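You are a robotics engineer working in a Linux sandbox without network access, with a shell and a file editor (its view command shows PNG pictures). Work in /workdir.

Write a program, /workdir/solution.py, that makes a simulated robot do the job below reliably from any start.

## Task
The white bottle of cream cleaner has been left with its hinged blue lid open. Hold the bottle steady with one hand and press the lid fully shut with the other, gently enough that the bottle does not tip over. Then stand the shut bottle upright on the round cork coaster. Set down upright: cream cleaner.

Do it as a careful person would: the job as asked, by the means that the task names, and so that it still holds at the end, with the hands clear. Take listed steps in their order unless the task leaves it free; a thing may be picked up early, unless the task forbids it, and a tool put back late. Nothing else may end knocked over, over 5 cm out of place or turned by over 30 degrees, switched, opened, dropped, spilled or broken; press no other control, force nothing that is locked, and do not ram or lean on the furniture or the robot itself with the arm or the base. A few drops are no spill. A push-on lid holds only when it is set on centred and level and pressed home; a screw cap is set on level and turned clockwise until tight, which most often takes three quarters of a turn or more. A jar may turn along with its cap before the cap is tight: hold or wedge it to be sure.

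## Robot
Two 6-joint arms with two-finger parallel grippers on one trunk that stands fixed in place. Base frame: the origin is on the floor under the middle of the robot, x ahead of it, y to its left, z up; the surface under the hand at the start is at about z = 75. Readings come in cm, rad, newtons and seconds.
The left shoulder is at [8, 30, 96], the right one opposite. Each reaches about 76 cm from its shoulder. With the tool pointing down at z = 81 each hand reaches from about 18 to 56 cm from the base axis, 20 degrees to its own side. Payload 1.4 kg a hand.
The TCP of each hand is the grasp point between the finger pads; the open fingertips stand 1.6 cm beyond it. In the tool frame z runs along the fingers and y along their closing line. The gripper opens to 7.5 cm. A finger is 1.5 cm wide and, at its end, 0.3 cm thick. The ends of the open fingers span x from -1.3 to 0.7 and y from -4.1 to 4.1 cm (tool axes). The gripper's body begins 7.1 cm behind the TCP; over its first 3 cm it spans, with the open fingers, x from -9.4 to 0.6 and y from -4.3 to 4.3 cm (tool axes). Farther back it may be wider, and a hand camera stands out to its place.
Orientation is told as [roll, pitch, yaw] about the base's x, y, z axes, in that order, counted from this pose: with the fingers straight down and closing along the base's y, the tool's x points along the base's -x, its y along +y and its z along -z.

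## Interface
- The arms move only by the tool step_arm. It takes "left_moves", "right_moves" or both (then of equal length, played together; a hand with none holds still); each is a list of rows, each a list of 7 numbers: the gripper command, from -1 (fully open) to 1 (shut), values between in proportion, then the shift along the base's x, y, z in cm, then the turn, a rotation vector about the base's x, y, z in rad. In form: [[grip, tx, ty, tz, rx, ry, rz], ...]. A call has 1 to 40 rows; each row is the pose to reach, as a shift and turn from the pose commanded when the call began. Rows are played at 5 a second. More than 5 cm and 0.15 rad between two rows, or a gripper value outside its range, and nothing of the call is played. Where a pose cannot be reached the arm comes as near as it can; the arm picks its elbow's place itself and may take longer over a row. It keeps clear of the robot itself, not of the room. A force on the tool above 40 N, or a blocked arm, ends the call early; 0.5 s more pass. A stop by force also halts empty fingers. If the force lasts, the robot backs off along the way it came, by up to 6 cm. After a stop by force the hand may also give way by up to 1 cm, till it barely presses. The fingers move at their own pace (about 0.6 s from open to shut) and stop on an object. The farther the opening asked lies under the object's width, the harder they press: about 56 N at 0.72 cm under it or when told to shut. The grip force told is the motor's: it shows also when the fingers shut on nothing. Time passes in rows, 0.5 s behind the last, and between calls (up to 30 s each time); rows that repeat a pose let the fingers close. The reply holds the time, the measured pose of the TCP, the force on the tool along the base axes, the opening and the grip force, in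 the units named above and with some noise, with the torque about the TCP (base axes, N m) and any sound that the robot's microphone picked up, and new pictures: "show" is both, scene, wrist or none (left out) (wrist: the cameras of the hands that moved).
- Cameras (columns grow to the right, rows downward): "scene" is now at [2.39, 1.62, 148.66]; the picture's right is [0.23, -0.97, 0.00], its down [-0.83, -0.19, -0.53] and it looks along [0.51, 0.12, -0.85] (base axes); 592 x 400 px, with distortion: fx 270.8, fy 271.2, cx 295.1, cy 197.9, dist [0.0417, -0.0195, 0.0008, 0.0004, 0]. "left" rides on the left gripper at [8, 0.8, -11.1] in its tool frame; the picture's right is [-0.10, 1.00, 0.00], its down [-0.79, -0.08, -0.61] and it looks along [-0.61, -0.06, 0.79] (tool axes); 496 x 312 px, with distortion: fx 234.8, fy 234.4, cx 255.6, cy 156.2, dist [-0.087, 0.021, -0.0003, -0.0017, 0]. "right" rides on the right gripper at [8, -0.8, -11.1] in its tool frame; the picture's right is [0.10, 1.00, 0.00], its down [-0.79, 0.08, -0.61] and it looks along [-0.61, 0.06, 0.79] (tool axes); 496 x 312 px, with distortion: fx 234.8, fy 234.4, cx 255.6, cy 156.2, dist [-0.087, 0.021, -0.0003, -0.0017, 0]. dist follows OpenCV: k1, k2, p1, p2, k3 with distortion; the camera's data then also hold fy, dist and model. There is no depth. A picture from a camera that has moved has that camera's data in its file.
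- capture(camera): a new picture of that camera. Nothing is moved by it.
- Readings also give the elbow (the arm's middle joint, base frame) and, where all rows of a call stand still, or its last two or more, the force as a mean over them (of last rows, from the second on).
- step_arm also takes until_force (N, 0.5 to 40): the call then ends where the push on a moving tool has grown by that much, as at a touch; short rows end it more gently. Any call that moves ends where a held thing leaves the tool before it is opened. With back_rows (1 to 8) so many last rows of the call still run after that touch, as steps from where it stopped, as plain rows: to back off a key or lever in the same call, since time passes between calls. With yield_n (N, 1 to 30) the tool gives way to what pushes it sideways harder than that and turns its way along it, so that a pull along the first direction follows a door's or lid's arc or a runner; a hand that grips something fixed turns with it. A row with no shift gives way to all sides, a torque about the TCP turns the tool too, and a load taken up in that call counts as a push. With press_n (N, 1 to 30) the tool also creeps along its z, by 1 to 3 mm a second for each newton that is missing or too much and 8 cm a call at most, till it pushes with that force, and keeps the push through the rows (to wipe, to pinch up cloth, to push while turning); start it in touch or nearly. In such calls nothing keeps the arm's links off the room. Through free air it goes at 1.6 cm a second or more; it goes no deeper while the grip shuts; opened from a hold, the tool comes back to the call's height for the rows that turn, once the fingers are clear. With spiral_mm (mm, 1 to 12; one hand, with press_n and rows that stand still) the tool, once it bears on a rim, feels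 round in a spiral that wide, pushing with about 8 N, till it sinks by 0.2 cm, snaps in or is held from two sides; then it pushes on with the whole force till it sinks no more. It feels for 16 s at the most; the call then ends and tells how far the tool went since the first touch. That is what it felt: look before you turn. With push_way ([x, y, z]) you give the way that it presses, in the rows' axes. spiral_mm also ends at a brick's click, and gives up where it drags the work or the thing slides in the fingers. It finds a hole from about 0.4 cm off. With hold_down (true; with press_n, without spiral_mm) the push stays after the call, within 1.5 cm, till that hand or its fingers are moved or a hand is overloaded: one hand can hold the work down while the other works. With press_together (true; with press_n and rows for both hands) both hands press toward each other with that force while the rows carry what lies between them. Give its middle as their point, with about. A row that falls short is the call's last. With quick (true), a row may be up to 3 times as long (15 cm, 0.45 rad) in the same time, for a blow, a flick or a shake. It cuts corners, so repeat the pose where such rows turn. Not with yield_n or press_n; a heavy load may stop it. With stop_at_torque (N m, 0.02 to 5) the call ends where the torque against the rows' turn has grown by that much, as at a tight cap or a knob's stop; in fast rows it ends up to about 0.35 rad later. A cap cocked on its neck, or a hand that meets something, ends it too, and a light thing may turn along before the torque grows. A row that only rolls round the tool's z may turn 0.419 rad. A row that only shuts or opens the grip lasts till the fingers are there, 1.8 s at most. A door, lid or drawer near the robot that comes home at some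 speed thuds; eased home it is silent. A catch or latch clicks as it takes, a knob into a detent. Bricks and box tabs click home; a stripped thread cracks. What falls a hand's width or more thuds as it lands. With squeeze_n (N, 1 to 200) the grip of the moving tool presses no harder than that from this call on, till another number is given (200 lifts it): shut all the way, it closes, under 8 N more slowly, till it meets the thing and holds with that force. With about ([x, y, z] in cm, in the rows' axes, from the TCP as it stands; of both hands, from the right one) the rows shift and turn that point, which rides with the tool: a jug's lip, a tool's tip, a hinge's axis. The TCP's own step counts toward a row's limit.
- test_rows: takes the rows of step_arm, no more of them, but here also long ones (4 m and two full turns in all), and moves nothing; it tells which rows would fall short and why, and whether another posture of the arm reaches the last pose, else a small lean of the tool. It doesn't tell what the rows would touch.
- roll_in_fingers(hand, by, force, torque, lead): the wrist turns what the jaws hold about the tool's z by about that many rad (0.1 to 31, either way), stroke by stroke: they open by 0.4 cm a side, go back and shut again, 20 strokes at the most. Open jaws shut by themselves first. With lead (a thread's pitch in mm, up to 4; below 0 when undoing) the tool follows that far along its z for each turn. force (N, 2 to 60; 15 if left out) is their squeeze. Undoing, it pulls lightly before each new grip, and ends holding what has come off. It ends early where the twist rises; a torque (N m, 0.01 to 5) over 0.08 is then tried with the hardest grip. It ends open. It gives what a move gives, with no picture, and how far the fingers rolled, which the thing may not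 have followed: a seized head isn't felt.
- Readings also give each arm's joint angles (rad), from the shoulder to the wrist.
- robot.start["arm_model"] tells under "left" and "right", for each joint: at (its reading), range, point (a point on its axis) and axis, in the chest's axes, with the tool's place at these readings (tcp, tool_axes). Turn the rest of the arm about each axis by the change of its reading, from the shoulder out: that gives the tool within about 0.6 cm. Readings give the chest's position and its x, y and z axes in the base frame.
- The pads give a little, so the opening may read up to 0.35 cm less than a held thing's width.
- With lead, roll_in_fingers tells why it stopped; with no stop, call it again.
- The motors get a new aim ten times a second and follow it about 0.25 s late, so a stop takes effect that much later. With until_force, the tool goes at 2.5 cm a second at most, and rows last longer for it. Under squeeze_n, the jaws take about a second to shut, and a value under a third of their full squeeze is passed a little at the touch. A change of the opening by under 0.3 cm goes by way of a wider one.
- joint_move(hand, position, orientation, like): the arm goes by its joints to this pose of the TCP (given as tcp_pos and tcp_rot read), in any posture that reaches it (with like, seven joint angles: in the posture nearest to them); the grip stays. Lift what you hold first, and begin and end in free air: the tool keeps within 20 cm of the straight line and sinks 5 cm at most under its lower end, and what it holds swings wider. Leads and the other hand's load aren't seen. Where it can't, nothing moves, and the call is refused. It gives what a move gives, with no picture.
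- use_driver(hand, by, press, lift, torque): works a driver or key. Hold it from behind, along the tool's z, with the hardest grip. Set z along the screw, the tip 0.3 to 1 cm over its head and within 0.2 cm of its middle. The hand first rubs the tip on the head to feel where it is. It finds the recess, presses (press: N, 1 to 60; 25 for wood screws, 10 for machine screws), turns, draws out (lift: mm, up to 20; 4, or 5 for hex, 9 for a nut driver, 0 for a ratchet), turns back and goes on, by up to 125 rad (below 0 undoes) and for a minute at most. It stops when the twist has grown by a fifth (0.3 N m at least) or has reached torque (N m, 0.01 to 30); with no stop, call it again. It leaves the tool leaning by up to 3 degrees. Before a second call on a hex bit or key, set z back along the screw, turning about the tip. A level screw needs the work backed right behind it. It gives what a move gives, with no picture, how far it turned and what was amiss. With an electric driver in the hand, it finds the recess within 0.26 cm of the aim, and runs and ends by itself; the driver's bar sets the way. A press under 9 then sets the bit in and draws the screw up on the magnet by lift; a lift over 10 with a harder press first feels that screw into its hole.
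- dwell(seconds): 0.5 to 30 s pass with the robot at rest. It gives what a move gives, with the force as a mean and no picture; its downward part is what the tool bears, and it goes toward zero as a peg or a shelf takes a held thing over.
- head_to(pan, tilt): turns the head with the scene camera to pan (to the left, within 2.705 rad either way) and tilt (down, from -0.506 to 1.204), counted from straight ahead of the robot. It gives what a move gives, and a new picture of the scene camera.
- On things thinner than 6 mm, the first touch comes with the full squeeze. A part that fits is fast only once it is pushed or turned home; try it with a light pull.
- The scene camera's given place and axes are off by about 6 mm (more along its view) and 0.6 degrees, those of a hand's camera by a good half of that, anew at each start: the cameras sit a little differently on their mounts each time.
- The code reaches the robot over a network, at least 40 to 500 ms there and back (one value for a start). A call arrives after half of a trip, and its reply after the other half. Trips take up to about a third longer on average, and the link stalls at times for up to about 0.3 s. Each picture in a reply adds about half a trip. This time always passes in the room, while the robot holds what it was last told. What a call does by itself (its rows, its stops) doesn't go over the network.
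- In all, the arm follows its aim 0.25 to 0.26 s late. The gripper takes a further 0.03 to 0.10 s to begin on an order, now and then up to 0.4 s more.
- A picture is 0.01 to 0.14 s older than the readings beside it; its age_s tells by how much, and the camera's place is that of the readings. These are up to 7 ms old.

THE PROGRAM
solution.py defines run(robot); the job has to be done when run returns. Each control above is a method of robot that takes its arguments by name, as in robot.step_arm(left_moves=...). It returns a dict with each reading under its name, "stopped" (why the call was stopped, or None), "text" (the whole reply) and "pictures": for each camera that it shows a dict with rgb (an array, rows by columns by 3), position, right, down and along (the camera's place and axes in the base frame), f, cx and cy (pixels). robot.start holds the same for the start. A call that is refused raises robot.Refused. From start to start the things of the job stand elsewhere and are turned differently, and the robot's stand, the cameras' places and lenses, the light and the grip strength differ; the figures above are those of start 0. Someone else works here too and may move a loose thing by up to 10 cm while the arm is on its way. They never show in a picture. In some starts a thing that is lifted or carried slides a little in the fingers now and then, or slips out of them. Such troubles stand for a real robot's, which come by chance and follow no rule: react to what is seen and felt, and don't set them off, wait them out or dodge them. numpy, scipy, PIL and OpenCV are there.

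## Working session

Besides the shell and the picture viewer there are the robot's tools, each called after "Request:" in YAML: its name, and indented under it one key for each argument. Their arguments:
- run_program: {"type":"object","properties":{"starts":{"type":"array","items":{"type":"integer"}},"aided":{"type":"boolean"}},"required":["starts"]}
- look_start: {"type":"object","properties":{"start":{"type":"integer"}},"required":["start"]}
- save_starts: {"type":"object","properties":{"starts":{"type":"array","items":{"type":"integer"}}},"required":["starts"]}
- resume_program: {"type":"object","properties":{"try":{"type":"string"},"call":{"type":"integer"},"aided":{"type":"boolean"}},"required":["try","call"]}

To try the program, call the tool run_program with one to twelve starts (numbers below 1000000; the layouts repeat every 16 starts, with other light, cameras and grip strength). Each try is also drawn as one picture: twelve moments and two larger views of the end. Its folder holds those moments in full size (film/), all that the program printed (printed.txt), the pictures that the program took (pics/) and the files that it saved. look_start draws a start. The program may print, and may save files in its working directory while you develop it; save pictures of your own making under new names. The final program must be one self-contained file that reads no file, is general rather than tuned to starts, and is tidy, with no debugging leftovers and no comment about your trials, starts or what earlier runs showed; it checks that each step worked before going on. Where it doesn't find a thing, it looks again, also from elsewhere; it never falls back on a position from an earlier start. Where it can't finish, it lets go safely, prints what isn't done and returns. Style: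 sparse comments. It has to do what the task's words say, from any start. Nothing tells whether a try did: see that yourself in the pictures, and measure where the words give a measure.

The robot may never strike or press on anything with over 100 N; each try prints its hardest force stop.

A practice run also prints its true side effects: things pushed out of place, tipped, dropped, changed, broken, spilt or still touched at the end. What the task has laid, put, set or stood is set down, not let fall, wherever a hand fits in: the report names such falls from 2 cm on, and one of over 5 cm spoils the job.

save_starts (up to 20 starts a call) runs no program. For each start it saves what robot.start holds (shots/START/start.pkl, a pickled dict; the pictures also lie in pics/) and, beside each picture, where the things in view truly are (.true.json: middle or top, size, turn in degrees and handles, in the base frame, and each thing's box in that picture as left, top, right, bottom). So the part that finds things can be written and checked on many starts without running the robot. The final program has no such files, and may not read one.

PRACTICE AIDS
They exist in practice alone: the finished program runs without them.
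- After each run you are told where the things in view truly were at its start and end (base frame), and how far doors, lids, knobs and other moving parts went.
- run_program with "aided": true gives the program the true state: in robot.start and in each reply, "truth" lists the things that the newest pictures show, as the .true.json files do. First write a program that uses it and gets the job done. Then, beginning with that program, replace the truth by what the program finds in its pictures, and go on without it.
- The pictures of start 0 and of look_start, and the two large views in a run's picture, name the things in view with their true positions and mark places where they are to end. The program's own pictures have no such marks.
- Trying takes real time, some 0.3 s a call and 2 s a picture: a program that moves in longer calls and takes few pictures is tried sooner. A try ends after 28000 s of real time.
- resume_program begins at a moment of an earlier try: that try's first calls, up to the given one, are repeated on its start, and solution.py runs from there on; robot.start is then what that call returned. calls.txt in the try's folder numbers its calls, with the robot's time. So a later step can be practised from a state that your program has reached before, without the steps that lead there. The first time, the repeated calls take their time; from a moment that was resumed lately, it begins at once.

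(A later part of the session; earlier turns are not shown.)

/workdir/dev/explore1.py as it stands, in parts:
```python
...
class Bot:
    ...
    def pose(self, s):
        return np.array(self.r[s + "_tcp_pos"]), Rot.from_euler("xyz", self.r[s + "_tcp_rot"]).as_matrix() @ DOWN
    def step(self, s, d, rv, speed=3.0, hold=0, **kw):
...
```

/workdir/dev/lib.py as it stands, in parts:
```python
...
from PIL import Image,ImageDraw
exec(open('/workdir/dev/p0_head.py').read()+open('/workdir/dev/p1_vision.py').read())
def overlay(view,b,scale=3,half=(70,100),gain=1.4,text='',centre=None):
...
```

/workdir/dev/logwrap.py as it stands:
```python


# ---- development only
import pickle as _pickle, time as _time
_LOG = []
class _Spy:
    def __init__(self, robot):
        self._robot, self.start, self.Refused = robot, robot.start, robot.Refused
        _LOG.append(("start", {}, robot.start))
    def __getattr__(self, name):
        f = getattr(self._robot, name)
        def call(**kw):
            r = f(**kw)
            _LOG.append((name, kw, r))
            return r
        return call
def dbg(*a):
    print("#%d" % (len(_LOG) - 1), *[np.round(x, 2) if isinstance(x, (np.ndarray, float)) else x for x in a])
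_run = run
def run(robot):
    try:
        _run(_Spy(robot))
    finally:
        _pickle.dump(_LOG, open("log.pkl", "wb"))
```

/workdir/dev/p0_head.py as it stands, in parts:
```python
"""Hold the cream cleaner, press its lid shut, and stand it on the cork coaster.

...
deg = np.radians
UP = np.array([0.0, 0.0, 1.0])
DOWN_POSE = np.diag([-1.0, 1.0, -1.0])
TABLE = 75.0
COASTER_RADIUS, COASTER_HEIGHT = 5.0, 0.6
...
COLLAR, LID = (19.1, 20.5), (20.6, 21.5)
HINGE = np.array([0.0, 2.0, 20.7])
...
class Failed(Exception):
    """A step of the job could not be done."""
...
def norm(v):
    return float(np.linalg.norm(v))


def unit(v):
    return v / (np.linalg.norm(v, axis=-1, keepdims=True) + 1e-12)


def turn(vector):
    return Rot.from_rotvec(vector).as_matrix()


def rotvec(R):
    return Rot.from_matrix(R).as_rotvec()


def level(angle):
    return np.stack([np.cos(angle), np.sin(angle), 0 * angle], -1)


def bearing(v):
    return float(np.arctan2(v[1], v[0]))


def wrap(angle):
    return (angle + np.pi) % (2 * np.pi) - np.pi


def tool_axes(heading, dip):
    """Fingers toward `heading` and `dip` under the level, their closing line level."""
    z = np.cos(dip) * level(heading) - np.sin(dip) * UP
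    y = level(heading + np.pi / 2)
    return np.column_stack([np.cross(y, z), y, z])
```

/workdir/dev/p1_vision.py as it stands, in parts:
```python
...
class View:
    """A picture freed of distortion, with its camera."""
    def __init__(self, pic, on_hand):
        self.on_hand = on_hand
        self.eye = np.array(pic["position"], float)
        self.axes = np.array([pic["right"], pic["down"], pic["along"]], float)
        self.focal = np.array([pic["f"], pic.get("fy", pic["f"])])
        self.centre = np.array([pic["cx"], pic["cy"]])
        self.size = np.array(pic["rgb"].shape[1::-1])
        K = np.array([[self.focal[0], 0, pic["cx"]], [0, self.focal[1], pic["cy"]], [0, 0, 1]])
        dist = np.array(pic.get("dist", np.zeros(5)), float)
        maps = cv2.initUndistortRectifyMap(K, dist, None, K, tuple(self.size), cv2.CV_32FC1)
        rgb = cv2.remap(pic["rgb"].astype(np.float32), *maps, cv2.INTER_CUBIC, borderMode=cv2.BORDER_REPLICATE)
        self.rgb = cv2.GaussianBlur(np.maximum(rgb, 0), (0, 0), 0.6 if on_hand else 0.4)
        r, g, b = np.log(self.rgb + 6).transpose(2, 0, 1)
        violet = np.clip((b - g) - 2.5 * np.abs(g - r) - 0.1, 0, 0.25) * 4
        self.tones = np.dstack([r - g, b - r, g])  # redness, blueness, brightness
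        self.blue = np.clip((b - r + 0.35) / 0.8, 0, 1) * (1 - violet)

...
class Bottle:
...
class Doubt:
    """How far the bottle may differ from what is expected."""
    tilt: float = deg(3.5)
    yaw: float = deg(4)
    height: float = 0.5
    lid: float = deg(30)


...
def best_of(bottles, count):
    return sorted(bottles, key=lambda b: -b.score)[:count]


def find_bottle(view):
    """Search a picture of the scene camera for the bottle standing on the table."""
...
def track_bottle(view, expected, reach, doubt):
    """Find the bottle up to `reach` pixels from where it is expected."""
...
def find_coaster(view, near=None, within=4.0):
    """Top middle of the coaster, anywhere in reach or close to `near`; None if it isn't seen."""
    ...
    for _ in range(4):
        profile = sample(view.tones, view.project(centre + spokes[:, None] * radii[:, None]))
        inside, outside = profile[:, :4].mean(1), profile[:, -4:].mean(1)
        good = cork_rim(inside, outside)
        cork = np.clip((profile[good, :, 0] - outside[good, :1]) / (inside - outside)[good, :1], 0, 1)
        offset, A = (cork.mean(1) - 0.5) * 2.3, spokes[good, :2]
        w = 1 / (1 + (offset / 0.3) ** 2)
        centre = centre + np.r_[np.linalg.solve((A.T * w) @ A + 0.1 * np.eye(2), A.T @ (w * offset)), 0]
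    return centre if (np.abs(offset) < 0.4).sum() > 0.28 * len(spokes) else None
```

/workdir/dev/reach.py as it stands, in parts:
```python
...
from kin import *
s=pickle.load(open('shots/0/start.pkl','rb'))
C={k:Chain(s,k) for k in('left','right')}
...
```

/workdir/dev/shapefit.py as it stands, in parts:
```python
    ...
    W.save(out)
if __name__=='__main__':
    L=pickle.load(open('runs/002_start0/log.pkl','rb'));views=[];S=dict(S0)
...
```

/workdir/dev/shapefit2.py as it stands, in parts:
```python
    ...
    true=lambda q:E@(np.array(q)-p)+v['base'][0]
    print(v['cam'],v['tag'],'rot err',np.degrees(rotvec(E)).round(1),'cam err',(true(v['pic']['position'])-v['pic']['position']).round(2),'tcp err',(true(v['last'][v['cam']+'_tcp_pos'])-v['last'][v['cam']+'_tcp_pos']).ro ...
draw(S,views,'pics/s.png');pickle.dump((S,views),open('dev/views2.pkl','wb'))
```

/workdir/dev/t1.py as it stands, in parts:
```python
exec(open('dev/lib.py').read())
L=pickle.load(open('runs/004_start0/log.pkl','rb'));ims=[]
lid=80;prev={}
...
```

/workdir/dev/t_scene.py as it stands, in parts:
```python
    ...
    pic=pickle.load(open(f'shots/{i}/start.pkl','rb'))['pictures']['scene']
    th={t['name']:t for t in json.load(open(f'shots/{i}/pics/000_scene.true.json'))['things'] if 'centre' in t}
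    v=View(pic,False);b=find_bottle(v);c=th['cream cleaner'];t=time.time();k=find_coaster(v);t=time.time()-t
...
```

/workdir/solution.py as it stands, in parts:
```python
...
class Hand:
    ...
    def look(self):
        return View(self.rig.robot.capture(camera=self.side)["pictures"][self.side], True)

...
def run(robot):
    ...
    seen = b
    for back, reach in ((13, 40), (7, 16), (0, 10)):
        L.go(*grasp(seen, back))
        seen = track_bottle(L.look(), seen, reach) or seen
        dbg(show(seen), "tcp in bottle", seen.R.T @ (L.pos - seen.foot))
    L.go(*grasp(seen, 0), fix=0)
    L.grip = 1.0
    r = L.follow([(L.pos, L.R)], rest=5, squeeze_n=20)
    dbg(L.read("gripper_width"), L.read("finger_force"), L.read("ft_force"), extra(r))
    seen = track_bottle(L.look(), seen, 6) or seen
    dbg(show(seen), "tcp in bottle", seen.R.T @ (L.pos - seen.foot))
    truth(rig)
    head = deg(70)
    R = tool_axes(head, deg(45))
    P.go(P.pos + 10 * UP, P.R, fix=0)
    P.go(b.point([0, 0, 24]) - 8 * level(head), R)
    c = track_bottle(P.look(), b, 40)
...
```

```bash
cd /workdir; python3 - <<'E'
s=open('dev/p1_vision.py').read()
s=s.replace("    return centre if (np.abs(offset) < 0.4).sum() > 0.28 * len(spokes) else None","    return centre if (np.abs(offset) < 0.4).sum() > (0.42 if near is None else 0.28) * len(spokes) else None")
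open('dev/p1_vision.py','w').write(s)
E
cat > dev/p2_arm.py <<'E'
# ---------------------------------------------------------------- arms

# Balls (x, y, z, radius) in the tool's frame that cover the gripper and its camera.
HAND_BALLS = np.array([[-0.3, 0, 0, 1.6], [-2, 0, -3.5, 3.2], [-6.9, 2, -8.2, 3.2], [-6.9, -2, -8.2, 3.2],
                       [-1.9, 2, -8.2, 3.2], [-1.9, -2, -8.2, 3.2], [-4.4, 0, -13, 3.8], [8, 0, -11.1, 2.3]])
FINGERTIP = np.array([-0.3, 0.0, 1.6])
CHEST_PLATE = np.array([[-8.0, -46, 79], [15, 46, 87]])


def between(a, b, share):
    return a[0] + (b[0] - a[0]) * share, turn(rotvec(b[1] @ a[1].T) * share) @ a[1]


def travel(a, b):
    """Length of a move, with turns counted by what they move the wrist."""
    return max(norm(b[0] - a[0]), 25 * norm(rotvec(b[1] @ a[1].T)))


def spaced(poses, gap):
    """Poses about `gap` apart along the way through `poses`, without the first."""
    return [between(a, b, share) for a, b in zip(poses, poses[1:])
            for share in np.linspace(0, 1, 2 + int(travel(a, b) / gap))[1:]]


def gap_between(balls, others):
    apart = np.linalg.norm(balls[:, None, :3] - others[:, :3], axis=2)
    return float((apart - balls[:, 3:] - others[:, 3]).min())


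def bottle_balls(bottle):
    heights, radii = [3, 7, 11, 14, 18, 21, 23], [4.4, 4.4, 4.4, 4.2, 3, 3, 3]
    return np.c_[bottle.point(np.outer(heights, UP)), radii]


class Arm:
    """Closed-form kinematics of one arm, sized from the robot's arm model."""

    def __init__(self, start, side):
        model = start["arm_model"][side]
        joints = [i for i, axis in enumerate(model["axis"]) if any(axis)]
        chest, origin = np.array(start["chest axes"]), np.array(start["chest position"])
        point, axis = np.array(model["point"])[joints] @ chest + origin, np.array(model["axis"])[joints] @ chest
        tcp, R = np.array(model["tcp"]) @ chest + origin, (np.array(model["tool_axes"]) @ chest).T
        wrist = point[5] + axis[5] * ((point[4] - point[5]) @ axis[5])
        self.wrist = R.T @ (wrist - tcp)
        self.base, self.lead = np.r_[point[0, :2], point[1, 2]], norm((point[1] - point[0])[:2])
        self.upper, self.fore, self.link = (norm(b - a) for a, b in zip(point[1:4], (point[2], point[3], wrist)))
        angles, axes, *_ = self.fold(tcp, R)
        self.sense = np.sign((axes * axis).sum(1))
        self.rest, self.at, self.limits = angles, np.array(model["at"])[joints], np.array(model["range"])[joints]

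    def fold(self, pos, R):
        wrist, z = pos + R @ self.wrist, R[:, 2]
        azimuth = bearing(wrist - self.base)
        ahead, across = level(azimuth), level(azimuth + np.pi / 2)
        link = unit(z - (z @ across) * across)
        shoulder, knuckle = self.base + self.lead * ahead, wrist - self.link * link

        def pitch(v):
            return np.arctan2(-v[2], v @ ahead)

        span = norm(knuckle - shoulder)
        rise = np.arccos(np.clip((self.upper ** 2 + span ** 2 - self.fore ** 2) / (2 * self.upper * span), -1, 1))
        upper = pitch(knuckle - shoulder) - rise
        elbow = shoulder + self.upper * (np.cos(upper) * ahead - np.sin(upper) * UP)
        fore, normal = pitch(knuckle - elbow), np.cross(link, across)
        side = np.cross(normal, z)
        angles = np.array([azimuth, upper, fore - upper, pitch(link) - fore, np.arcsin(np.clip(z @ across, -1, 1)),
                           np.arctan2(np.cross(side, R[:, 1]) @ z, side @ R[:, 1])])
        centres = np.r_[np.linspace(shoulder, elbow, 5)[1:], np.linspace(elbow, knuckle, 5)[1:], [wrist, wrist + 5 * normal]]
        balls = np.r_[np.c_[centres, np.full(len(centres), 4.4)], np.c_[pos + HAND_BALLS[:, :3] @ R.T, HAND_BALLS[:, 3]]]
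        return angles, np.array([UP, across, across, across, normal, z]), balls, self.upper + self.fore - span

    def balls(self, pose):
        return self.fold(*pose)[2]

    def room(self, poses, obstacles=None):
        """The least room to spare at these poses; 3 degrees to a joint's limit count as 1 cm."""
        least = np.inf
        for pose in poses:
            angles, _, balls, slack = self.fold(*pose)
            q = self.at + self.sense * wrap(angles - self.rest)
            joints = np.minimum(q - self.limits[:, 0], self.limits[:, 1] - q).min() / deg(3)
            plate = np.linalg.norm(balls[:, :3] - np.clip(balls[:, :3], *CHEST_PLATE), axis=1) - balls[:, 3]
            least = min(least, joints, 1.5 * slack, plate[3:].min(), (balls[:, 2] - balls[:, 3]).min() - TABLE,
                        np.inf if obstacles is None else gap_between(balls, obstacles))
        return least


class Hand:
    """One gripper: its readings, its camera and its moves."""

    def __init__(self, job, side):
        self.job, self.side, self.grip = job, side, -1.0
        self.outward = 1 if side == "left" else -1
        self.arm = Arm(job.robot.start, side)
        self.home = np.array([36.0, 33 * self.outward, TABLE + 25]), tool_axes(0.0, deg(45))

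    def read(self, name):
        return self.job.state[f"{self.side}_{name}"]

    @property
    def pose(self):
        return np.array(self.read("tcp_pos")), Rot.from_euler("xyz", self.read("tcp_rot")).as_matrix() @ DOWN_POSE

    @property
    def balls(self):
        return self.arm.balls(self.pose)

    def look(self):
        return View(self.job.robot.capture(camera=self.side)["pictures"][self.side], on_hand=True)

    def play(self, shifts, **options):
        rows = [[self.grip, *map(float, shift)] for shift in shifts]
        self.job.state = self.job.robot.step_arm(**{f"{self.side}_moves": rows}, **options)
        return self.job.state

    def move(self, poses, speed):
        """Go through `poses` at about `speed` cm/s, easing in and out."""
        poses = [self.pose, *poses]
        marks = np.cumsum([0] + [travel(a, b) + 1e-6 for a, b in zip(poses, poses[1:])])
        t = np.linspace(0, 1, 1 + int(np.clip(5 * marks[-1] / speed + 2, 2, 40)))[1:]
        shifts = []
        for s in marks[-1] * (0.4 * t + 0.6 * t * t * (3 - 2 * t)):
            k = min(np.searchsorted(marks, s), len(marks) - 1)
            pos, R = between(poses[k - 1], poses[k], (s - marks[k - 1]) / (marks[k] - marks[k - 1]))
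            shifts.append(np.r_[pos - poses[0][0], rotvec(R @ poses[0][1].T)])
        stopped = self.play(shifts)["stopped"]
        dbg(self.side, "move err", self.pose[0] - poses[-1][0], np.degrees(rotvec(self.pose[1] @ poses[-1][1].T)), stopped)
        if stopped:
            raise Failed(f"the {self.side} arm was stopped: {stopped}")

    def reach(self, pose, speed, within=0.3):
        """Move to `pose` and make up for the joints' sag and friction."""
        for _ in range(3):
            self.move([pose], speed)
            if travel(self.pose, pose) < within:
                break

    def set_grip(self, grip, rows=4, **options):
        values, self.grip = np.linspace(self.grip, grip, rows + 1)[1:], grip
        self.job.state = self.job.robot.step_arm(**{f"{self.side}_moves": [[float(v)] + [0.0] * 6 for v in values]}, **options)


E
cat > dev/p3_job.py <<'E'
# ---------------------------------------------------------------- the job

OPEN, SHUT = -1.0, 1.0
FAST, SLOW = 13.0, 5.5
LID_SHUT = deg(5)
CARRY_HEIGHT = 2.3
PRESS_AT = -0.7  # the bottle's y at which the lid is pressed
# Ways to the bottle's narrow side, as stations of: distance before its axis, height, dip of the fingers.
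HOLD = (0.0, 12.0, deg(15))
APPROACHES = [[(15, 19, deg(28)), (8, 15.5, deg(20)), HOLD],
              [(11, 21, deg(33)), (7, 17, deg(24)), HOLD],
              [(8, 24, deg(40)), (6, 19.5, deg(28)), HOLD]]


def station(bottle, end, back, height, dip):
    """A hand's pose before one narrow side of the bottle; `end` is +1 for fingers along its x."""
    return bottle.point([-end * back, 0, height]), bottle.R @ tool_axes(0.0 if end > 0 else np.pi, dip)


def upright(foot, yaw, lid=0.0):
    return Bottle(np.array(foot, float), turn(yaw * UP), lid)


def lid_sweep(lid):
    """The fingertip's way in the bottle's frame: from behind the open lid over to its top."""
    def about_hinge(angle, radius):
        return HINGE + radius * np.array([0, -np.cos(angle), np.sin(angle)])
    arc = [about_hinge(angle, 3.0) for angle in np.arange(lid + deg(25), deg(55), -deg(15))]
    return [about_hinge(min(lid + deg(55), deg(175)), 4.2), *arc, np.array([0, PRESS_AT, LID[1] + 1.3])]


class Job:
    def __init__(self, robot):
        self.robot, self.state = robot, robot.start
        self.hands = [Hand(self, "left"), Hand(self, "right")]
        self.coaster = None
        self.lid_done = False
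        self.holder = None  # the hand at the bottle, with the end it came from and its way out
        self.end, self.way = 1, APPROACHES[0]
        self.seen = None  # the bottle in the frame of the holder's readings
        self.in_hand = None  # the bottle in the holder's tool frame, while it is gripped
        self.scene_shift = np.zeros(3)  # from the scene camera's frame to the holder's
        self.presser_way = []

    def other(self, hand):
        return self.hands[hand is self.hands[0]]

    # ---- looking

    def scene(self, at=None):
        """A picture of the scene camera, which first turns to `at` if that is given."""
        if at is None:
            return View(self.robot.capture(camera="scene")["pictures"]["scene"], on_hand=False)
        sight = at - np.array(self.robot.start["pictures"]["scene"]["position"])
        tilt = min(np.arctan2(-sight[2], norm(sight[:2])), 1.2)
        self.state = self.robot.head_to(pan=bearing(at), tilt=float(tilt))
        return View(self.state["pictures"]["scene"], on_hand=False)

    def survey(self):
        """Find bottle and coaster in one picture, from other angles and with the arms aside if need be."""
        for aside in (0, 10):
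            if aside:
                for hand in self.hands:
                    hand.move([(hand.home[0] + aside * np.array([-0.6, hand.outward, 0.5]), hand.home[1])], FAST)
            for x, y in ((48, 4), (60, 25), (60, -25)):
                view = self.scene(np.array([x, y, TABLE + 5]))
                bottle, coaster = find_bottle(view), find_coaster(view)
                if bottle and coaster is None:
                    coaster = find_coaster(view, bottle.foot, 10)
                dbg("survey", show(bottle), coaster)
                if bottle and coaster is not None:
                    self.coaster = coaster
                    return bottle
        raise Failed("the coaster isn't to be seen" if bottle else "no standing bottle is to be seen")

    # ---- taking hold

    def plan_hold(self, bottle):
        """The hand, the bottle's end and the way there that leave the most room."""
        plans = []
        for hand, end, way in itertools.product(self.hands, (1, -1), APPROACHES):
            poses = [station(bottle, end, *s) for s in way]
            other = self.other(hand).balls
            room = min(hand.arm.room(spaced([hand.pose, poses[0]], 6), np.r_[other, bottle_balls(bottle)]) + 1,
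                       hand.arm.room(spaced(poses, 5), other))
            if room < 0.5:
                continue
            if not self.lid_done:
                room = min(room, self.plan_press(self.other(hand), bottle, hand.arm.balls(poses[-1]))[0])
            delivers = self.plan_carry(hand, poses[-1], bottle, end, self.coaster)[0] > 0.5
            inward = -hand.outward * poses[-1][1][1, 2]
            merit = min(room, 4) + 2 * delivers + 0.5 * inward - 0.7 * APPROACHES.index(way)
            plans.append((merit if room > 0.5 else -np.inf, hand, end, way))
        merit, *plan = max(plans, key=lambda p: p[0], default=(-np.inf,))
        if merit == -np.inf:
            raise Failed("no hand can get at the bottle")
        dbg("plan", plan[0].side, plan[1], APPROACHES.index(plan[2]), merit)
        return plan

    def first_sight(self, view, bottle):
        """The bottle in a hand's picture; from its narrow side, the hinge's side and the lid's angle show best."""
        fits = []
        for flip, lid in itertools.product((0, np.pi), [0.0] if self.lid_done else deg([0, 40, 80, 120])):
            fits.append(track_bottle(view, upright(bottle.foot + 0.5 * UP, bottle.yaw + flip, lid), 40, Doubt()))
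        fits = best_of([b for b in fits if b], 1)
        return fits[0] if fits else None

    def take_hold(self, bottle):
        hand, end, self.way = self.plan_hold(bottle)
        hand.move([station(bottle, end, *self.way[0])], FAST)
        seen = self.first_sight(hand.look(), bottle)
        dbg("first", show(seen))
        if seen is None:
            raise Failed("the bottle isn't where it was")
        self.holder, self.seen = hand, seen
        self.end = end if seen.R[:, 0] @ bottle.R[:, 0] > 0 else -end
        for stop in self.way[1:]:
            for _ in range(3):
                hand.move([station(self.seen, self.end, *stop)], SLOW)
                seen = track_bottle(hand.look(), self.seen, 14, Doubt(deg(1.5), deg(2), 0.4, deg(5)))
                if seen is None:
                    raise Failed("the bottle isn't where it was")
                self.seen = seen
                (pos, R), (aim, aim_R) = hand.pose, station(seen, self.end, *stop)
                miss, skew = seen.R.T @ (pos - aim), norm(rotvec(R @ aim_R.T))
                dbg("at", stop[0], show(seen), "miss", miss, np.degrees(skew))
                slack = 1 if stop is HOLD else 2.5
                if (np.abs(miss) < slack * np.array([0.45, 0.2, 0.6])).all() and skew < slack * deg(1.8):
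                    break
        if abs(miss[1]) > 0.7 or norm(miss) > 1.5:
            raise Failed("the hand can't be centred on the bottle")
        hand.grip = SHUT
        hand.set_grip(SHUT, rows=7, squeeze_n=20)
        self.note_grip(self.seen)
        self.check_grip()
        self.scene_shift = self.seen.point(HOLD[1] * UP) - bottle.point(HOLD[1] * UP)

    def note_grip(self, seen):
        pos, R = self.holder.pose
        self.seen, self.in_hand = seen, replace(seen, foot=R.T @ (seen.foot - pos), R=R.T @ seen.R)

    def held(self):
        """Where the holder's readings put the gripped bottle."""
        pos, R = self.holder.pose
        return replace(self.in_hand, foot=pos + R @ self.in_hand.foot, R=R @ self.in_hand.R)

    def check_grip(self):
        """Make sure that the bottle is in the fingers, and see how it sits there."""
        width = self.holder.read("gripper_width")
        seen = track_bottle(self.holder.look(), self.held(), 12, Doubt(deg(2), deg(2), 0.5, deg(1)))
        dbg("grip", width, self.holder.read("finger_force"), show(seen), seen and seen.R.T @ (self.holder.pose[0] - seen.foot))
        if seen is None or not 3.9 < width < 5.1:
            raise Failed("the bottle isn't properly in the fingers")
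        self.note_grip(seen)

    # ---- shutting the lid

    @staticmethod
    def fingertip_at(point, R):
        return point - R @ FINGERTIP, R

    def press_stations(self, bottle, R):
        """Where the pressing hand looks at the lid from, and its way from there to behind the lid."""
        start = lid_sweep(bottle.lid)[0]
        before = -7 * level(bearing(R[:, 2]))
        return [self.fingertip_at(point, R) for point in (
            bottle.point(25 * UP) + before, bottle.point(28 * UP) + 0.6 * before, bottle.point([0, start[1], 28]), bottle.point(start))]

    def plan_press(self, hand, bottle, holder_balls):
        """The pressing hand's orientation that keeps it best clear of the holder, and the room it has."""
        plans = []
        for heading, dip in itertools.product(deg(np.arange(-10, 121, 10)) * -hand.outward, deg([48, 38, 28])):
            R = tool_axes(heading, dip)
            poses = self.press_stations(bottle, R) + [self.fingertip_at(bottle.point([0, PRESS_AT, LID[1]]), R)]
            # The holder's first balls past the wrist are its fingers, which lie under the lid anyway.
            room = hand.arm.room(poses, holder_balls) + 1
            if room > 0:
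                room = min(room, hand.arm.room(spaced([hand.pose, poses[0]], 8), np.r_[holder_balls, bottle_balls(bottle)]) + 1)
            hinge_ahead = bottle.R[:, 1] @ level(heading)
            plans.append((min(room, 3.5) + 1.5 * dip - 0.6 * abs(hinge_ahead) - 0.5 * max(hinge_ahead, 0), room, R))
        return max(plans, key=lambda p: p[0])[1:]

    def shut_lid(self, bottle):
        hand = self.other(self.holder)
        # The holder saw the lid edge-on, and the bottle's turn is best known from its readings.
        lid = upright(bottle.foot + 0.5 * UP, self.seen.yaw, self.seen.lid)
        room, R = self.plan_press(hand, lid, self.holder.balls)
        dbg("press plan", room, np.degrees(bearing(R[:, 2])), np.degrees(np.arcsin(-R[2, 2])))

        def see(expected, reach, doubt):
            seen = track_bottle(hand.look(), expected, reach, doubt)
            dbg("lid", show(seen), seen and seen.R.T @ (hand.pose[0] + hand.pose[1] @ FINGERTIP - seen.foot))
            return seen

        self.presser_way = [hand.pose]
        hand.move(self.press_stations(lid, R)[:1], FAST)
        self.presser_way.append(hand.pose)
        lid = see(lid, 40, Doubt(lid=deg(4)))
        if lid is None:
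            raise Failed("the lid isn't to be seen from the pressing hand")
        hand.grip = SHUT
        near = Doubt(deg(1.5), deg(1.5), 0.4, deg(4))
        for _ in range(3):
            self.check_grip()
            stations = self.press_stations(lid, R)
            self.presser_way[2:] = stations[1:2]
            hand.move(stations[1:], SLOW)
            lid = see(lid, 14, near) or lid
            sweep = [self.fingertip_at(lid.point(point), R) for point in lid_sweep(lid.lid)]
            hand.move(sweep, 3.0)
            lid = see(replace(lid, lid=min(lid.lid, deg(25))), 10, replace(near, lid=deg(15))) or lid
            clicked = self.press(hand, lid, R)
            hand.move([self.fingertip_at(lid.point([0, PRESS_AT, 24]), R), stations[0]], SLOW)
            view = hand.look()
            fits = [track_bottle(view, replace(lid, lid=angle), 14, replace(near, lid=deg(15))) for angle in deg([0, 20, 50, 80])]
            fits = best_of([b for b in fits if b], 1)
            dbg("after", clicked, fits and show(fits[0]))
            lid = fits[0] if fits else lid
            self.lid_done = lid.lid < (2.5 if clicked else 1) * LID_SHUT if fits else clicked
            if self.lid_done:
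                break
        self.presser_way[1:] = []
        self.clear_presser()
        if not self.lid_done:
            raise Failed("the lid doesn't stay shut")
        self.in_hand.lid = 0.0

    def press(self, hand, lid, R):
        """Press straight down in short steps till the catch has clicked and the lid bears the finger."""
        over = self.fingertip_at(lid.point([0, PRESS_AT, LID[1] + 0.7]), R)
        hand.move([over], 2.0)
        clicked = "click" in str(self.state.get("heard", ""))
        top, step, last = hand.pose[0][2], 0.35, 7
        for k in range(last):
            state = hand.play([np.r_[-step * share * UP, 0, 0, 0] for share in (0.5, 1)])
            lag = step * (k + 1) - (top - hand.pose[0][2])
            clicked |= "click" in str(state.get("heard", ""))
            dbg("press", lid.R.T @ (hand.pose[0] + hand.pose[1] @ FINGERTIP - lid.foot), lag, hand.read("ft_force"), state.get("heard"), state["stopped"])
            if state["stopped"] or lag > (0.45 if clicked else 1.2):
                break
        return clicked

    def clear_presser(self):
        if self.presser_way:
            way, self.presser_way = self.presser_way[::-1], []
            self.other(self.holder).grip = OPEN
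            self.other(self.holder).move(way, FAST)

    # ---- carrying

    @staticmethod
    def carrying(pose, bottle, foot, swing):
        """The holder's pose that puts the bottle's foot at `foot`, turned by `swing` about the vertical."""
        S = turn(swing * UP)
        return foot + S @ (pose[0] - bottle.foot), S @ pose[1]

    def plan_carry(self, hand, pose, bottle, end, goal):
        """Room and turn of the best carry to `goal`: within reach, and not hiding the coaster."""
        eye = np.array(self.robot.start["pictures"]["scene"]["position"])
        other, plans = self.other(hand).balls, []
        foot = np.r_[goal[:2], bottle.foot[2] + COASTER_HEIGHT]
        sight = np.c_[np.linspace(foot - 3 * level(bearing(foot)), eye, 25), np.full(25, 2.0)]
        for swing in deg(np.arange(-100, 101, 10)):
            last = self.carrying(pose, bottle, foot, swing)
            out = station(upright(foot, bottle.yaw + swing), end, *APPROACHES[0][1])
            room = hand.arm.room([last, out], other)
            if room > 0:
                room = min(room, hand.arm.room(spaced([pose, last], 8), other) + 1)
            clear = gap_between(hand.arm.balls(last), sight)
            plans.append((2 * min(room, 3) + 0.6 * min(clear, 2) - abs(swing), room, swing))
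        return max(plans)[1:]

    def carry_to(self, foot, swing=0.0):
        """Carry the bottle in short legs, checking the grip after each."""
        start, yaw = self.held().foot, self.held().yaw
        legs = int(max(norm(foot - start) / 8, abs(swing) / deg(30))) + 1
        for k in range(1, legs + 1):
            held = self.held()
            self.holder.move([self.righted(held, start + (foot - start) * k / legs, wrap(yaw + swing * k / legs - held.yaw))], SLOW)
            self.check_grip()

    def righted(self, held, foot, swing):
        """The holder's pose that has the bottle upright with its foot at `foot`."""
        S = turn(swing * UP) @ turn(np.cross(held.R[:, 2], self.plumb))
        pos, R = self.holder.pose
        return foot + S @ (pos - held.foot), S @ R

    def sight_over_coaster(self):
        """The held bottle and the coaster as the scene camera sees them."""
        held = self.held()
        expected = upright(np.r_[(held.foot - self.scene_shift)[:2], TABLE + held.foot[2] - self.floor], held.yaw)
        view = self.scene(expected.foot + 8 * UP)
        bottle = track_bottle(view, expected, 10, Doubt(deg(2.5), deg(4), 0.15, deg(1)))
        coaster = find_coaster(view, expected.foot)
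        if coaster is None:
            coaster = find_coaster(view)
        dbg("over", show(bottle), coaster, "expected", expected.foot)
        return bottle or expected, coaster

    def deliver(self):
        hand = self.holder
        self.check_grip()
        start = self.held()
        self.floor, self.plumb = start.foot[2], start.R[:, 2]
        self.origin = start.foot
        hand.set_grip(SHUT, rows=3, squeeze_n=35)
        height = self.floor + CARRY_HEIGHT
        self.carry_to(np.r_[start.foot[:2], height])
        goal = self.coaster + self.scene_shift
        for _ in range(6):
            held = self.held()
            far = norm((goal - held.foot)[:2]) > 3
            room, swing = self.plan_carry(hand, hand.pose, held, self.end, goal) if far else (1, 0.0)
            dbg("carry plan", room, np.degrees(swing))
            if room < 0.3:
                raise Failed("the coaster is out of this hand's reach")
            self.carry_to(np.r_[goal[:2], height], swing)
            bottle, coaster = self.sight_over_coaster()
            if coaster is None:
                raise Failed("the coaster isn't where it was")
            self.coaster, self.scene_shift = coaster, self.held().foot - bottle.foot
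            goal = coaster + self.scene_shift
            if norm((coaster - bottle.foot)[:2]) < 0.4:
                break
        self.set_down(self.floor + COASTER_HEIGHT)

    def set_down(self, floor):
        """Lower the bottle till the arm no longer follows, as it does once the bottle stands."""
        hand = self.holder
        above = self.held().foot[2] - floor
        if above > 1.2:
            hand.move([(hand.pose[0] - (above - 0.9) * UP, hand.pose[1])], 2.5)
        top, step = hand.pose[0][2], 0.35
        for k in range(10):
            state = hand.play([np.r_[-step * share * UP, 0, 0, 0] for share in (0.5, 1)])
            lag = step * (k + 1) - (top - hand.pose[0][2])
            dbg("down", self.held().foot[2] - floor, lag, hand.read("ft_force"), state.get("heard"), state["stopped"])
            if state["stopped"] or lag > 0.9:
                break

    def let_go(self):
        """Open the holder, back it out and take both hands home."""
        hand = self.holder
        if hand:
            if self.in_hand:
                self.seen = self.held()
                hand.grip = 0.0
                hand.set_grip(OPEN, rows=6)
                self.in_hand = None
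                self.seen = track_bottle(hand.look(), self.seen, 14, Doubt(deg(2), deg(3), 0.5, deg(1))) or self.seen
                dbg("released", show(self.seen))
            back = self.end * (self.seen.R[:, 0] @ (self.seen.foot - hand.pose[0]))
            self.holder = None
            way = [station(self.seen, self.end, *stop) for stop in self.way[::-1] if stop[0] > back + 2]
            if way:
                hand.move(way, SLOW)
        for hand in self.hands:
            if travel(hand.pose, hand.home) > 3:
                hand.move([(np.r_[hand.pose[0][:2], max(hand.pose[0][2], hand.home[0][2] - 3)], hand.pose[1]), hand.home], FAST)

    def attempt(self):
        """One round of the job; True when there was nothing left to do."""
        bottle = self.survey()
        if self.lid_done and norm((bottle.foot - self.coaster)[:2]) < 1.2:
            return True
        self.take_hold(bottle)
        if not self.lid_done:
            self.shut_lid(bottle)
        self.deliver()
        return False


def run(robot):
    job = Job(robot)
    job.let_go()
    for _ in range(4):
        try:
            if job.attempt():
                print("Done: the lid is shut and the bottle stands on the coaster.")
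                return
        except Failed as trouble:
            print("Trouble:", trouble)
            if job.holder:
                job.clear_presser()
            if job.in_hand and hasattr(job, "floor"):
                job.set_down(job.floor)
        job.let_go()
E
cat >> dev/logwrap.py <<'E'
def show(b):
    return None if not b else "foot %s yaw %.1f up %s lid %.1f m %.2f s %.0f" % (b.foot.round(2), np.degrees(b.yaw), np.degrees(b.R[:2, 2]).round(1), np.degrees(b.lid), b.match, b.score)
np.set_printoptions(suppress=True)
E
cat > dev/build.sh <<'E'
cd /workdir; cat dev/p0_head.py dev/p1_vision.py dev/p2_arm.py dev/p3_job.py dev/logwrap.py > solution.py; python3 -m py_compile solution.py
E
sh dev/build.sh
cat > dev/t_plan.py <<'E'
import sys,pickle,json,time; sys.path.insert(0,'.')
import solution as S
from solution import *
S.dbg=lambda *a:None
class R: pass
r=R();r.start=pickle.load(open('shots/0/start.pkl','rb'))
def setpose(job,hand,pose):
    job.state=dict(job.state);job.state[hand.side+'_tcp_pos']=pose[0];job.state[hand.side+'_tcp_rot']=Rot.from_matrix(pose[1]@DOWN_POSE).as_euler('xyz')
def fresh():
    job=Job(r)
    for h in job.hands:setpose(job,h,h.home)
    return job
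if __name__=='__main__':
  L=pickle.load(open('runs/004_start0/log.pkl','rb'));job=Job(r)
  for k in(3,9,21):
    job.state=L[k][2]
    for h in job.hands:
        a=h.arm;q=a.at+a.sense*wrap(a.fold(*h.pose)[0]-a.rest);print((q-np.delete(h.read('joint angles'),2)).round(3),end=' ')
    print()
  for i in range(16):
    th={t['name']:t for t in json.load(open(f'shots/{i}/pics/000_scene.true.json'))['things'] if 'centre' in t}
    job=fresh();c=th['cream cleaner'];b=upright(np.r_[c['centre'][:2],75.5],deg(c['yaw']),deg(80));job.coaster=np.array(th['coaster']['centre']);t=time.time()
    try: h,end,way=job.plan_hold(b)
    except Failed as e: print(i,e);continue
    t=time.time()-t
    poses=[station(b,end,*s) for s in way];room,R=job.plan_press(job.other(h),b,h.arm.balls(poses[-1]));cr,sw=job.plan_carry(h,poses[-1],b,end,job.coaster);hd=np.degrees(bearing(poses[-1][1][:,2]))
    print(i,h.side,'head %.0f way %d room %.1f | press room %.1f head %.0f dip %.0f hinge %.1f | carry room %.1f final %.0f | t %.1f'%(hd,APPROACHES.index(way),h.arm.room(spaced(poses,5)),room,np.degrees(bearing(R[:,2])),np.degrees(np.arcsin(-R[2,2])),b.R[:,1]@level(bearing(R[:,2])),cr,hd+np.degrees(sw),t))
E
python3 dev/t_plan.py
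```

```text
[-0.    -0.001  0.001  0.002  0.002  0.001] [ 0.    -0.    -0.001  0.002 -0.     0.   ] 
[-0.001 -0.002  0.002  0.001 -0.002  0.001] [ 0.    -0.    -0.001  0.002 -0.     0.   ] 
[ 0.    -0.001 -0.     0.002 -0.004  0.001] [-0.001  0.001 -0.    -0.    -0.     0.002] 
0 left head -13 way 0 room 5.3 | press room 2.9 head 80 dip 48 hinge -1.0 | carry room 3.2 final -33 | t 0.7
1 left head 0 way 1 room 4.9 | press room 2.8 head 90 dip 48 hinge -1.0 | carry room 5.9 final -60 | t 0.7
2 left head -13 way 0 room 5.3 | press room 2.3 head 60 dip 48 hinge 1.0 | carry room 3.7 final -23 | t 0.7
3 left head -77 way 0 room 5.3 | press room 3.5 head 70 dip 48 hinge 0.5 | carry room 5.9 final -77 | t 0.4
4 left head -87 way 0 room 5.3 | press room 3.8 head 90 dip 48 hinge -0.1 | carry room 5.5 final -77 | t 0.9
5 left head -76 way 0 room 5.3 | press room 3.4 head 60 dip 48 hinge -0.7 | carry room 5.9 final -76 | t 0.4
6 right head 72 way 0 room 5.3 | press room 3.7 head -80 dip 48 hinge -0.5 | carry room 5.9 final 72 | t 0.4
7 right head 19 way 1 room 5.3 | press room 3.2 head -90 dip 48 hinge -0.9 | carry room 5.9 final 69 | t 0.8
8 right head 81 way 0 room 5.3 | press room 3.5 head -50 dip 48 hinge -0.8 | carry room 5.9 final 81 | t 0.4
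9 right head 12 way 0 room 5.3 | press room 2.7 head -70 dip 48 hinge -1.0 | carry room 5.9 final 72 | t 0.9
10 left head -97 way 0 room 5.3 | press room 3.8 head 80 dip 48 hinge -0.1 | carry room 4.7 final -87 | t 0.8
11 left head -29 way 0 room 5.3 | press room 2.8 head 70 dip 38 hinge 1.0 | carry room 5.6 final -39 | t 0.7
12 right head 25 way 0 room 5.3 | press room 2.8 head -70 dip 38 hinge -1.0 | carry room 5.9 final 35 | t 0.4
13 left head -44 way 0 room 5.3 | press room 3.4 head 80 dip 48 hinge -0.8 | carry room 5.9 final -44 | t 0.4
14 left head -11 way 0 room 5.3 | press room 2.1 head 50 dip 48 hinge 0.9 | carry room 5.9 final -31 | t 0.7
15 right head 6 way 1 room 4.2 | press room 2.7 head -90 dip 38 hinge 1.0 | carry room 5.9 final 76 | t 0.7
```

Request:
run_program:
  starts: [0]
  aided: true

```text
start 0: the program ran to its end; ended at 143 s after 88 calls; force stops 0; side effects: coaster was pushed out of place; picture: runs/005_start0/film.png
truly, at the start (base frame, cm): cream cleaner middle [46.9, 0.9, 85.3], turned 167.0 degrees; cream cleaner flip lid middle [46.4, -1.1, 97.7], turned to 80.0 degrees (shut 0.0, open 150.0); coaster top [42.9, 16.1, 75.6], turned 68.0 degrees; coaster middle [42.9, 16.1, 75.3], turned 68.0 degrees; mug middle [56.5, -30.0, 79.7], turned -125.0 degrees; sundries drawer middle [44.7, -35.2, 63.8], slid to 0.0 (shut 0.0, open 31.0); cutlery drawer middle [44.7, 23.5, 63.8], slid to 0.0 (shut 0.0, open 31.0); tea bag middle [57.5, -46.5, 76.1]; saucer middle [57.5, -46.5, 76.0], turned -90.0 degrees; sugar bowl lid middle [57.0, -63.5, 82.6], turned -90.0 degrees; sugar bowl middle [57.0, -63.5, 78.2], turned -90.0 degrees; white tray middle [72.6, 47.9, 75.8], turned -87.0 degrees; face cloth middle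 [72.4, 49.3, 76.4], its own corners [[58.9, 44.6, 77.3], [59.1, 53.7, 77.3], [85.3, 53.6, 77.0], [85.0, 44.4, 76.7]], 36% lying open; kettle lid middle [79.1, 19.7, 92.5], turned -13.0 degrees; kettle base middle [78.9, 19.8, 76.1], turned -13.0 degrees; steel kettle middle [81.6, 19.2, 85.2], turned -13.0 degrees
truly, at the end (base frame, cm): cream cleaner middle [41.6, 20.8, 85.3], turned 150.0 degrees; cream cleaner flip lid middle [41.6, 20.9, 96.0], turned to -0.0 degrees (shut 0.0, open 150.0); coaster middle [47.4, 25.7, 75.3], turned 46.0 degrees; mug middle [56.5, -30.0, 79.7], turned -125.0 degrees; tea bag middle [57.5, -46.5, 76.1]; saucer middle [57.5, -46.5, 76.0], turned -90.0 degrees; sundries drawer middle [44.7, -35.2, 63.8], slid to 0.0 (shut 0.0, open 31.0); cutlery drawer middle [44.7, 23.5, 63.8], slid to 0.0 (shut 0.0, open 31.0); sugar bowl lid middle [57.0, -63.5, 82.6], turned -90.0 degrees; sugar bowl middle [57.0, -63.5, 78.2], turned -90.0 degrees
truly, parts that move: cream cleaner flip lid turns from 0 (shut) to 150 (open) degrees: 80 at the start, -0 to 80 on the way, -0 at the end; sundries drawer slides from 0 (shut) to 310 (open) mm: 0 at the start, 0 to 0 on the way, 0 at the end; cutlery drawer slides from 0 (shut) to 310 (open) mm: 0 at the start, 0 to 0 on the way, 0 at the end; kettle switch turns from 0 (shut) to 14 (open) degrees: 0 at the start, 0 to 0 on the way, 0 at the end
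33 [ 0.08  0.18 11.58]
#57 left move err [-0.96  0.39 -2.05] [1.29 3.79 0.02] None
#58 grip 4.53 33.4 foot [37.96 16.31 76.55] yaw 146.8 up [ 2.7 -1. ] lid -1.0 m 0.66 s 31 [ 0.06  0.14 11.57]
#58 carry plan 4.34 0.0
#59 left move err [-1.42 -0.17 -1.99] [-0.79  5.93  1.  ] None
#60 grip 4.53 32.9 foot [40.27 21.47 76.63] yaw 147.7 up [4.6 1.2] lid -1.0 m 0.66 s 35 [ 0.07  0.15 11.56]
#61 over foot [41.29 20.43 74.24] yaw 147.2 up [1.6 0. ] lid 0.2 m 0.48 s 49 None expected [39.83 20.41 75.34]
Trouble: the coaster isn't where it was
#62 down 0.29 0.3 [-4.2, -1.0, -2.1] None None
#63 down 0.23 0.6 [-3.1, -0.1, -1.0] None None
#64 down 0.18 0.91 [-1.1, -0.1, -0.5] None None
#66 released foot [41.23 21.24 76.12] yaw 148.7 up [-1.  -0.4] lid -1.0 m 0.44 s 13
#67 left move err [0.1  0.15 0.31] [-0.08 -1.28  0.04] None
#68 left move err [ 0.12 -0.13  0.02] [ 0.36  0.02 -0.61] None
#69 survey foot [40.26 20.06 74.88] yaw 151.3 up [ 0.2 -0.1] lid -5.7 m 0.76 s 95 None
#70 survey foot [40.45 19.7  74.88] yaw 150.7 up [0.2 0. ] lid -5.7 m 0.78 s 97 None
#71 survey foot [40.25 20.75 74.72] yaw 150.8 up [ 0.6 -0.3] lid -4.7 m 0.80 s 100 None
#72 left move err [ 0.12  0.06 -0.33] [0.16 0.31 0.33] None
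#73 right move err [-0.16  0.02 -0.11] [ 0.08 -0.32 -0.61] None
#74 survey foot [40.29 20.08 74.82] yaw 151.2 up [ 0.3 -0.1] lid -5.2 m 0.76 s 96 None
#75 survey foot [40.46 19.7  74.87] yaw 151.0 up [0.2 0.1] lid -5.6 m 0.75 s 96 None
#76 survey foot [40.24 20.75 74.81] yaw 150.8 up [ 0.5 -0.4] lid -5.4 m 0.80 s 101 None
Trouble: the coaster isn't to be seen
#77 left move err [-0.06  0.13  0.77] [-0.28 -0.49 -0.17] None
#78 right move err [ 0.07 -0.06  0.28] [-0.12 -0.21  0.51] None
#79 survey foot [40.27 20.07 74.86] yaw 151.3 up [ 0.3 -0.1] lid -5.6 m 0.78 s 98 None
#80 survey foot [40.46 19.72 74.89] yaw 151.0 up [0.1 0. ] lid -5.7 m 0.76 s 96 None
#81 survey foot [40.25 20.76 74.72] yaw 150.8 up [ 0.6 -0.3] lid -5.1 m 0.80 s 102 None
#82 left move err [-0.08 -0.23 -0.65] [0.12 0.42 0.35] None
#83 right move err [-0.07  0.02 -0.23] [ 0.    0.19 -0.29] None
#84 survey foot [40.26 20.06 74.87] yaw 151.4 up [ 0.3 -0.2] lid -5.7 m 0.78 s 99 None
#85 survey foot [40.47 19.68 74.87] yaw 150.6 up [0.1 0.1] lid -5.7 m 0.75 s 96 None
#86 survey foot [40.26 20.76 74.75] yaw 150.8 up [ 0.5 -0.3] lid -5.0 m 0.80 s 103 None
Trouble: the coaster isn't to be seen
#87 left move err [0.15 0.06 0.55] [ 0.04 -0.49 -0.13] None
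#88 right move err [0.01 0.14 0.26] [ 0.16 -0.21  0.05] None
```

```bash
cd /workdir; sed -n 1,72p runs/005_start0/printed.txt | cut -c1-150
```

```text
#1 left move err [ 0.04 -0.1  -0.1 ] [0.08 0.31 0.08] None
#2 right move err [ 0.07  0.08 -0.05] [ 0.08  0.42 -0.09] None
#3 survey foot [45.49  0.14 74.81] yaw 168.6 up [0.2 0.2] lid 77.6 m 0.66 s 75 [41.23 15.18 75.6 ]
#3 plan left -1 0 5.12
#4 left move err [-0.21  0.42 -0.06] [ 0.74 -0.05 -0.52] None
#5 first foot [46.51 -0.2  76.11] yaw 166.8 up [-0.8  1.9] lid 79.8 m 0.83 s 81
#6 left move err [-0.05 -0.22  0.23] [-0.79 -0.16  0.5 ] None
#7 at 8 foot [46.36  0.44 76.1 ] yaw 166.7 up [-0.5  1.6] lid 79.8 m 0.84 s 65 miss [-0.21  0.77  0.17] 1.38
#8 left move err [ 0.31 -0.33 -0.13] [-0.02 -0.05  0.09] None
#9 at 8 foot [46.58  0.28 76.28] yaw 166.3 up [-0.6  1.8] lid 80.3 m 0.84 s 67 miss [-0.17  0.25 -0.3 ] 0.52
#10 left move err [-0.38  0.23  0.19] [ 0.24  0.11 -0.28] None
#11 at 0.0 foot [46.12  0.74 76.29] yaw 167.1 up [-0.5  1.3] lid 80.6 m 0.80 s 45 miss [-0.08  0.1   0.18] 1.14
#13 grip 4.53 17.1 foot [46.12  0.8  76.28] yaw 167.6 up [-0.5  1.3] lid 80.6 m 0.75 s 35 [-0.23  0.23 12.28]
#13 press plan 2.29 90.0 48.0
#14 right move err [ 0.1  -0.37  0.32] [ 0.4  -0.68 -0.6 ] None
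#15 lid foot [47.15  1.1  75.33] yaw 166.2 up [-0.5  0.7] lid 79.2 m 0.77 s 51 [-0.78  8.71 25.21]
#16 grip 4.53 16.0 foot [46.1   0.79 76.28] yaw 167.4 up [-0.4  1.3] lid 80.6 m 0.75 s 38 [-0.24  0.22 12.29]
#17 right move err [-0.12  0.4  -0.74] [0.12 1.49 0.72] None
#18 lid foot [47.14  1.17 75.44] yaw 166.5 up [-0.8  0.4] lid 78.4 m 0.62 s 32 [ 0.16  4.5  22.9 ]
#19 right move err [-0.18 -0.32  0.93] [ 0.52 -0.89  0.18] None
#20 lid foot [46.78  1.3  75.41] yaw 166.6 up [-0.5  0.3] lid 37.8 m 0.84 s 29 [-0.15 -0.31 23.77]
#21 right move err [0.17 0.19 0.21] [ 0.   -0.81 -0.03] None
#22 press [-0.13 -0.92 22.27] 0.21 [3.7, 1.8, 3.2] click None
#23 press [-0.14 -0.95 22.1 ] 0.39 [5.2, 1.7, 4.7] None None
#24 press [-0.17 -1.05 22.08] 0.72 [5.7, 1.9, 7.2] None None
#25 right move err [ 0.07  0.07 -1.88] [-1.3   1.22 -0.53] None
#26 after True foot [47.26  1.03 75.44] yaw 165.7 up [-0.6  0.5] lid 1.0 m 0.72 s 48
#27 right move err [ 0.08 -0.02  0.71] [-0.37 -0.29  0.73] None
#28 grip 4.53 16.0 foot [46.14  0.8  76.29] yaw 167.8 up [-0.5  1.5] lid -0.0 m 0.63 s 30 [-0.25  0.24 12.28]
#30 left move err [-0.41  0.33 -2.09] [ 1.78  2.01 -0.24] None
#31 grip 4.53 32.7 foot [45.4   1.42 76.5 ] yaw 167.4 up [ 1.2 -0.1] lid -0.0 m 0.64 s 29 [-0.21  0.21 12.3 ]
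#31 carry plan 2.98 -20.0
#32 left move err [-0.54 -0.13 -0.97] [ 0.5   3.35 -0.05] None
#33 grip 4.53 32.7 foot [42.36  8.71 76.59] yaw 157.5 up [2.9 1.1] lid -0.0 m 0.63 s 30 [-0.21  0.22 12.31]
#34 left move err [-0.87  0.35 -2.02] [-0.98  5.81  1.61] None
#35 grip 4.53 33.2 foot [39.62 16.18 76.69] yaw 149.1 up [5.4 2.9] lid -0.0 m 0.62 s 32 [-0.25  0.25 12.25]
#36 over foot [40.94 15.33 74.53] yaw 148.1 up [0.9 1. ] lid 0.1 m 0.49 s 52 None expected [39.14 15.28 75.4 ]
Trouble: the coaster isn't where it was
#37 down 0.36 0.32 [1.7, -1.7, -4.6] None None
#38 down 0.32 0.64 [0.1, -0.5, -2.4] None None
#39 down 0.26 0.94 [0.0, 0.2, -0.7] None None
#41 released foot [40.19 16.03 76.55] yaw 149.1 up [4.  3.2] lid -0.0 m 0.62 s 32
#42 left move err [0.38 0.14 0.41] [-0.21 -1.02  0.09] None
#43 left move err [-0.09  0.01  0.28] [ 0.2  -0.72 -0.6 ] None
#44 survey foot [38.99 14.69 74.88] yaw 148.0 up [ 0.2 -0.1] lid -4.9 m 0.78 s 94 [42.39 20.78 75.6 ]
#44 plan left -1 2 4.02
#45 left move err [0.23 0.07 0.1 ] [0.12 0.47 0.85] None
#46 first foot [40.66 15.01 76.11] yaw 146.0 up [-1.2  0.9] lid -0.4 m 0.87 s 49
#47 left move err [-0.12 -0.11  0.19] [ 0.26 -0.55 -0.42] None
#48 at 6 foot [40.22 15.69 76.05] yaw 147.1 up [-1. -0.] lid -0.9 m 0.82 s 38 miss [-0.49  0.13  0.18] 1.8
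#49 left move err [0.15 0.09 0.04] [-0.12 -0.37 -0.37] None
#50 at 0.0 foot [39.84 15.74 76.21] yaw 148.3 up [-1.7 -0. ] lid -1.0 m 0.61 s 33 miss [-0.54 -0.38 -0.13] 1.55
#51 left move err [-0.14 -0.07 -0.5 ] [0.02 1.01 0.  ] None
#52 at 0.0 foot [39.74 15.69 76.27] yaw 147.8 up [-1.5  0.1] lid -1.0 m 0.69 s 40 miss [ 0.04  0.09 -0.57] 1.0
#54 grip 4.53 16.0 foot [39.73 15.69 76.29] yaw 147.0 up [-1.2  0.2] lid -1.0 m 0.66 s 33 [ 0.07  0.18 11.58]
#55 grip 4.53 16.0 foot [39.71 15.69 76.28] yaw 146.8 up [-1.1  0.2] lid -1.0 m 0.67 s 33 [ 0.08  0.18 11.58]
#57 left move err [-0.96  0.39 -2.05] [1.29 3.79 0.02] None
#58 grip 4.53 33.4 foot [37.96 16.31 76.55] yaw 146.8 up [ 2.7 -1. ] lid -1.0 m 0.66 s 31 [ 0.06  0.14 11.57]
#58 carry plan 4.34 0.0
#59 left move err [-1.42 -0.17 -1.99] [-0.79  5.93  1.  ] None
#60 grip 4.53 32.9 foot [40.27 21.47 76.63] yaw 147.7 up [4.6 1.2] lid -1.0 m 0.66 s 35 [ 0.07  0.15 11.56]
#61 over foot [41.29 20.43 74.24] yaw 147.2 up [1.6 0. ] lid 0.2 m 0.48 s 49 None expected [39.83 20.41 75.34]
Trouble: the coaster isn't where it was
#62 down 0.29 0.3 [-4.2, -1.0, -2.1] None None
#63 down 0.23 0.6 [-3.1, -0.1, -1.0] None None
#64 down 0.18 0.91 [-1.1, -0.1, -0.5] None None
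#66 released foot [41.23 21.24 76.12] yaw 148.7 up [-1.  -0.4] lid -1.0 m 0.44 s 13
#67 left move err [0.1  0.15 0.31] [-0.08 -1.28  0.04] None
#68 left move err [ 0.12 -0.13  0.02] [ 0.36  0.02 -0.61] None
#69 survey foot [40.26 20.06 74.88] yaw 151.3 up [ 0.2 -0.1] lid -5.7 m 0.76 s 95 None
#70 survey foot [40.45 19.7  74.88] yaw 150.7 up [0.2 0. ] lid -5.7 m 0.78 s 97 None
#71 survey foot [40.25 20.75 74.72] yaw 150.8 up [ 0.6 -0.3] lid -4.7 m 0.80 s 100 None
```

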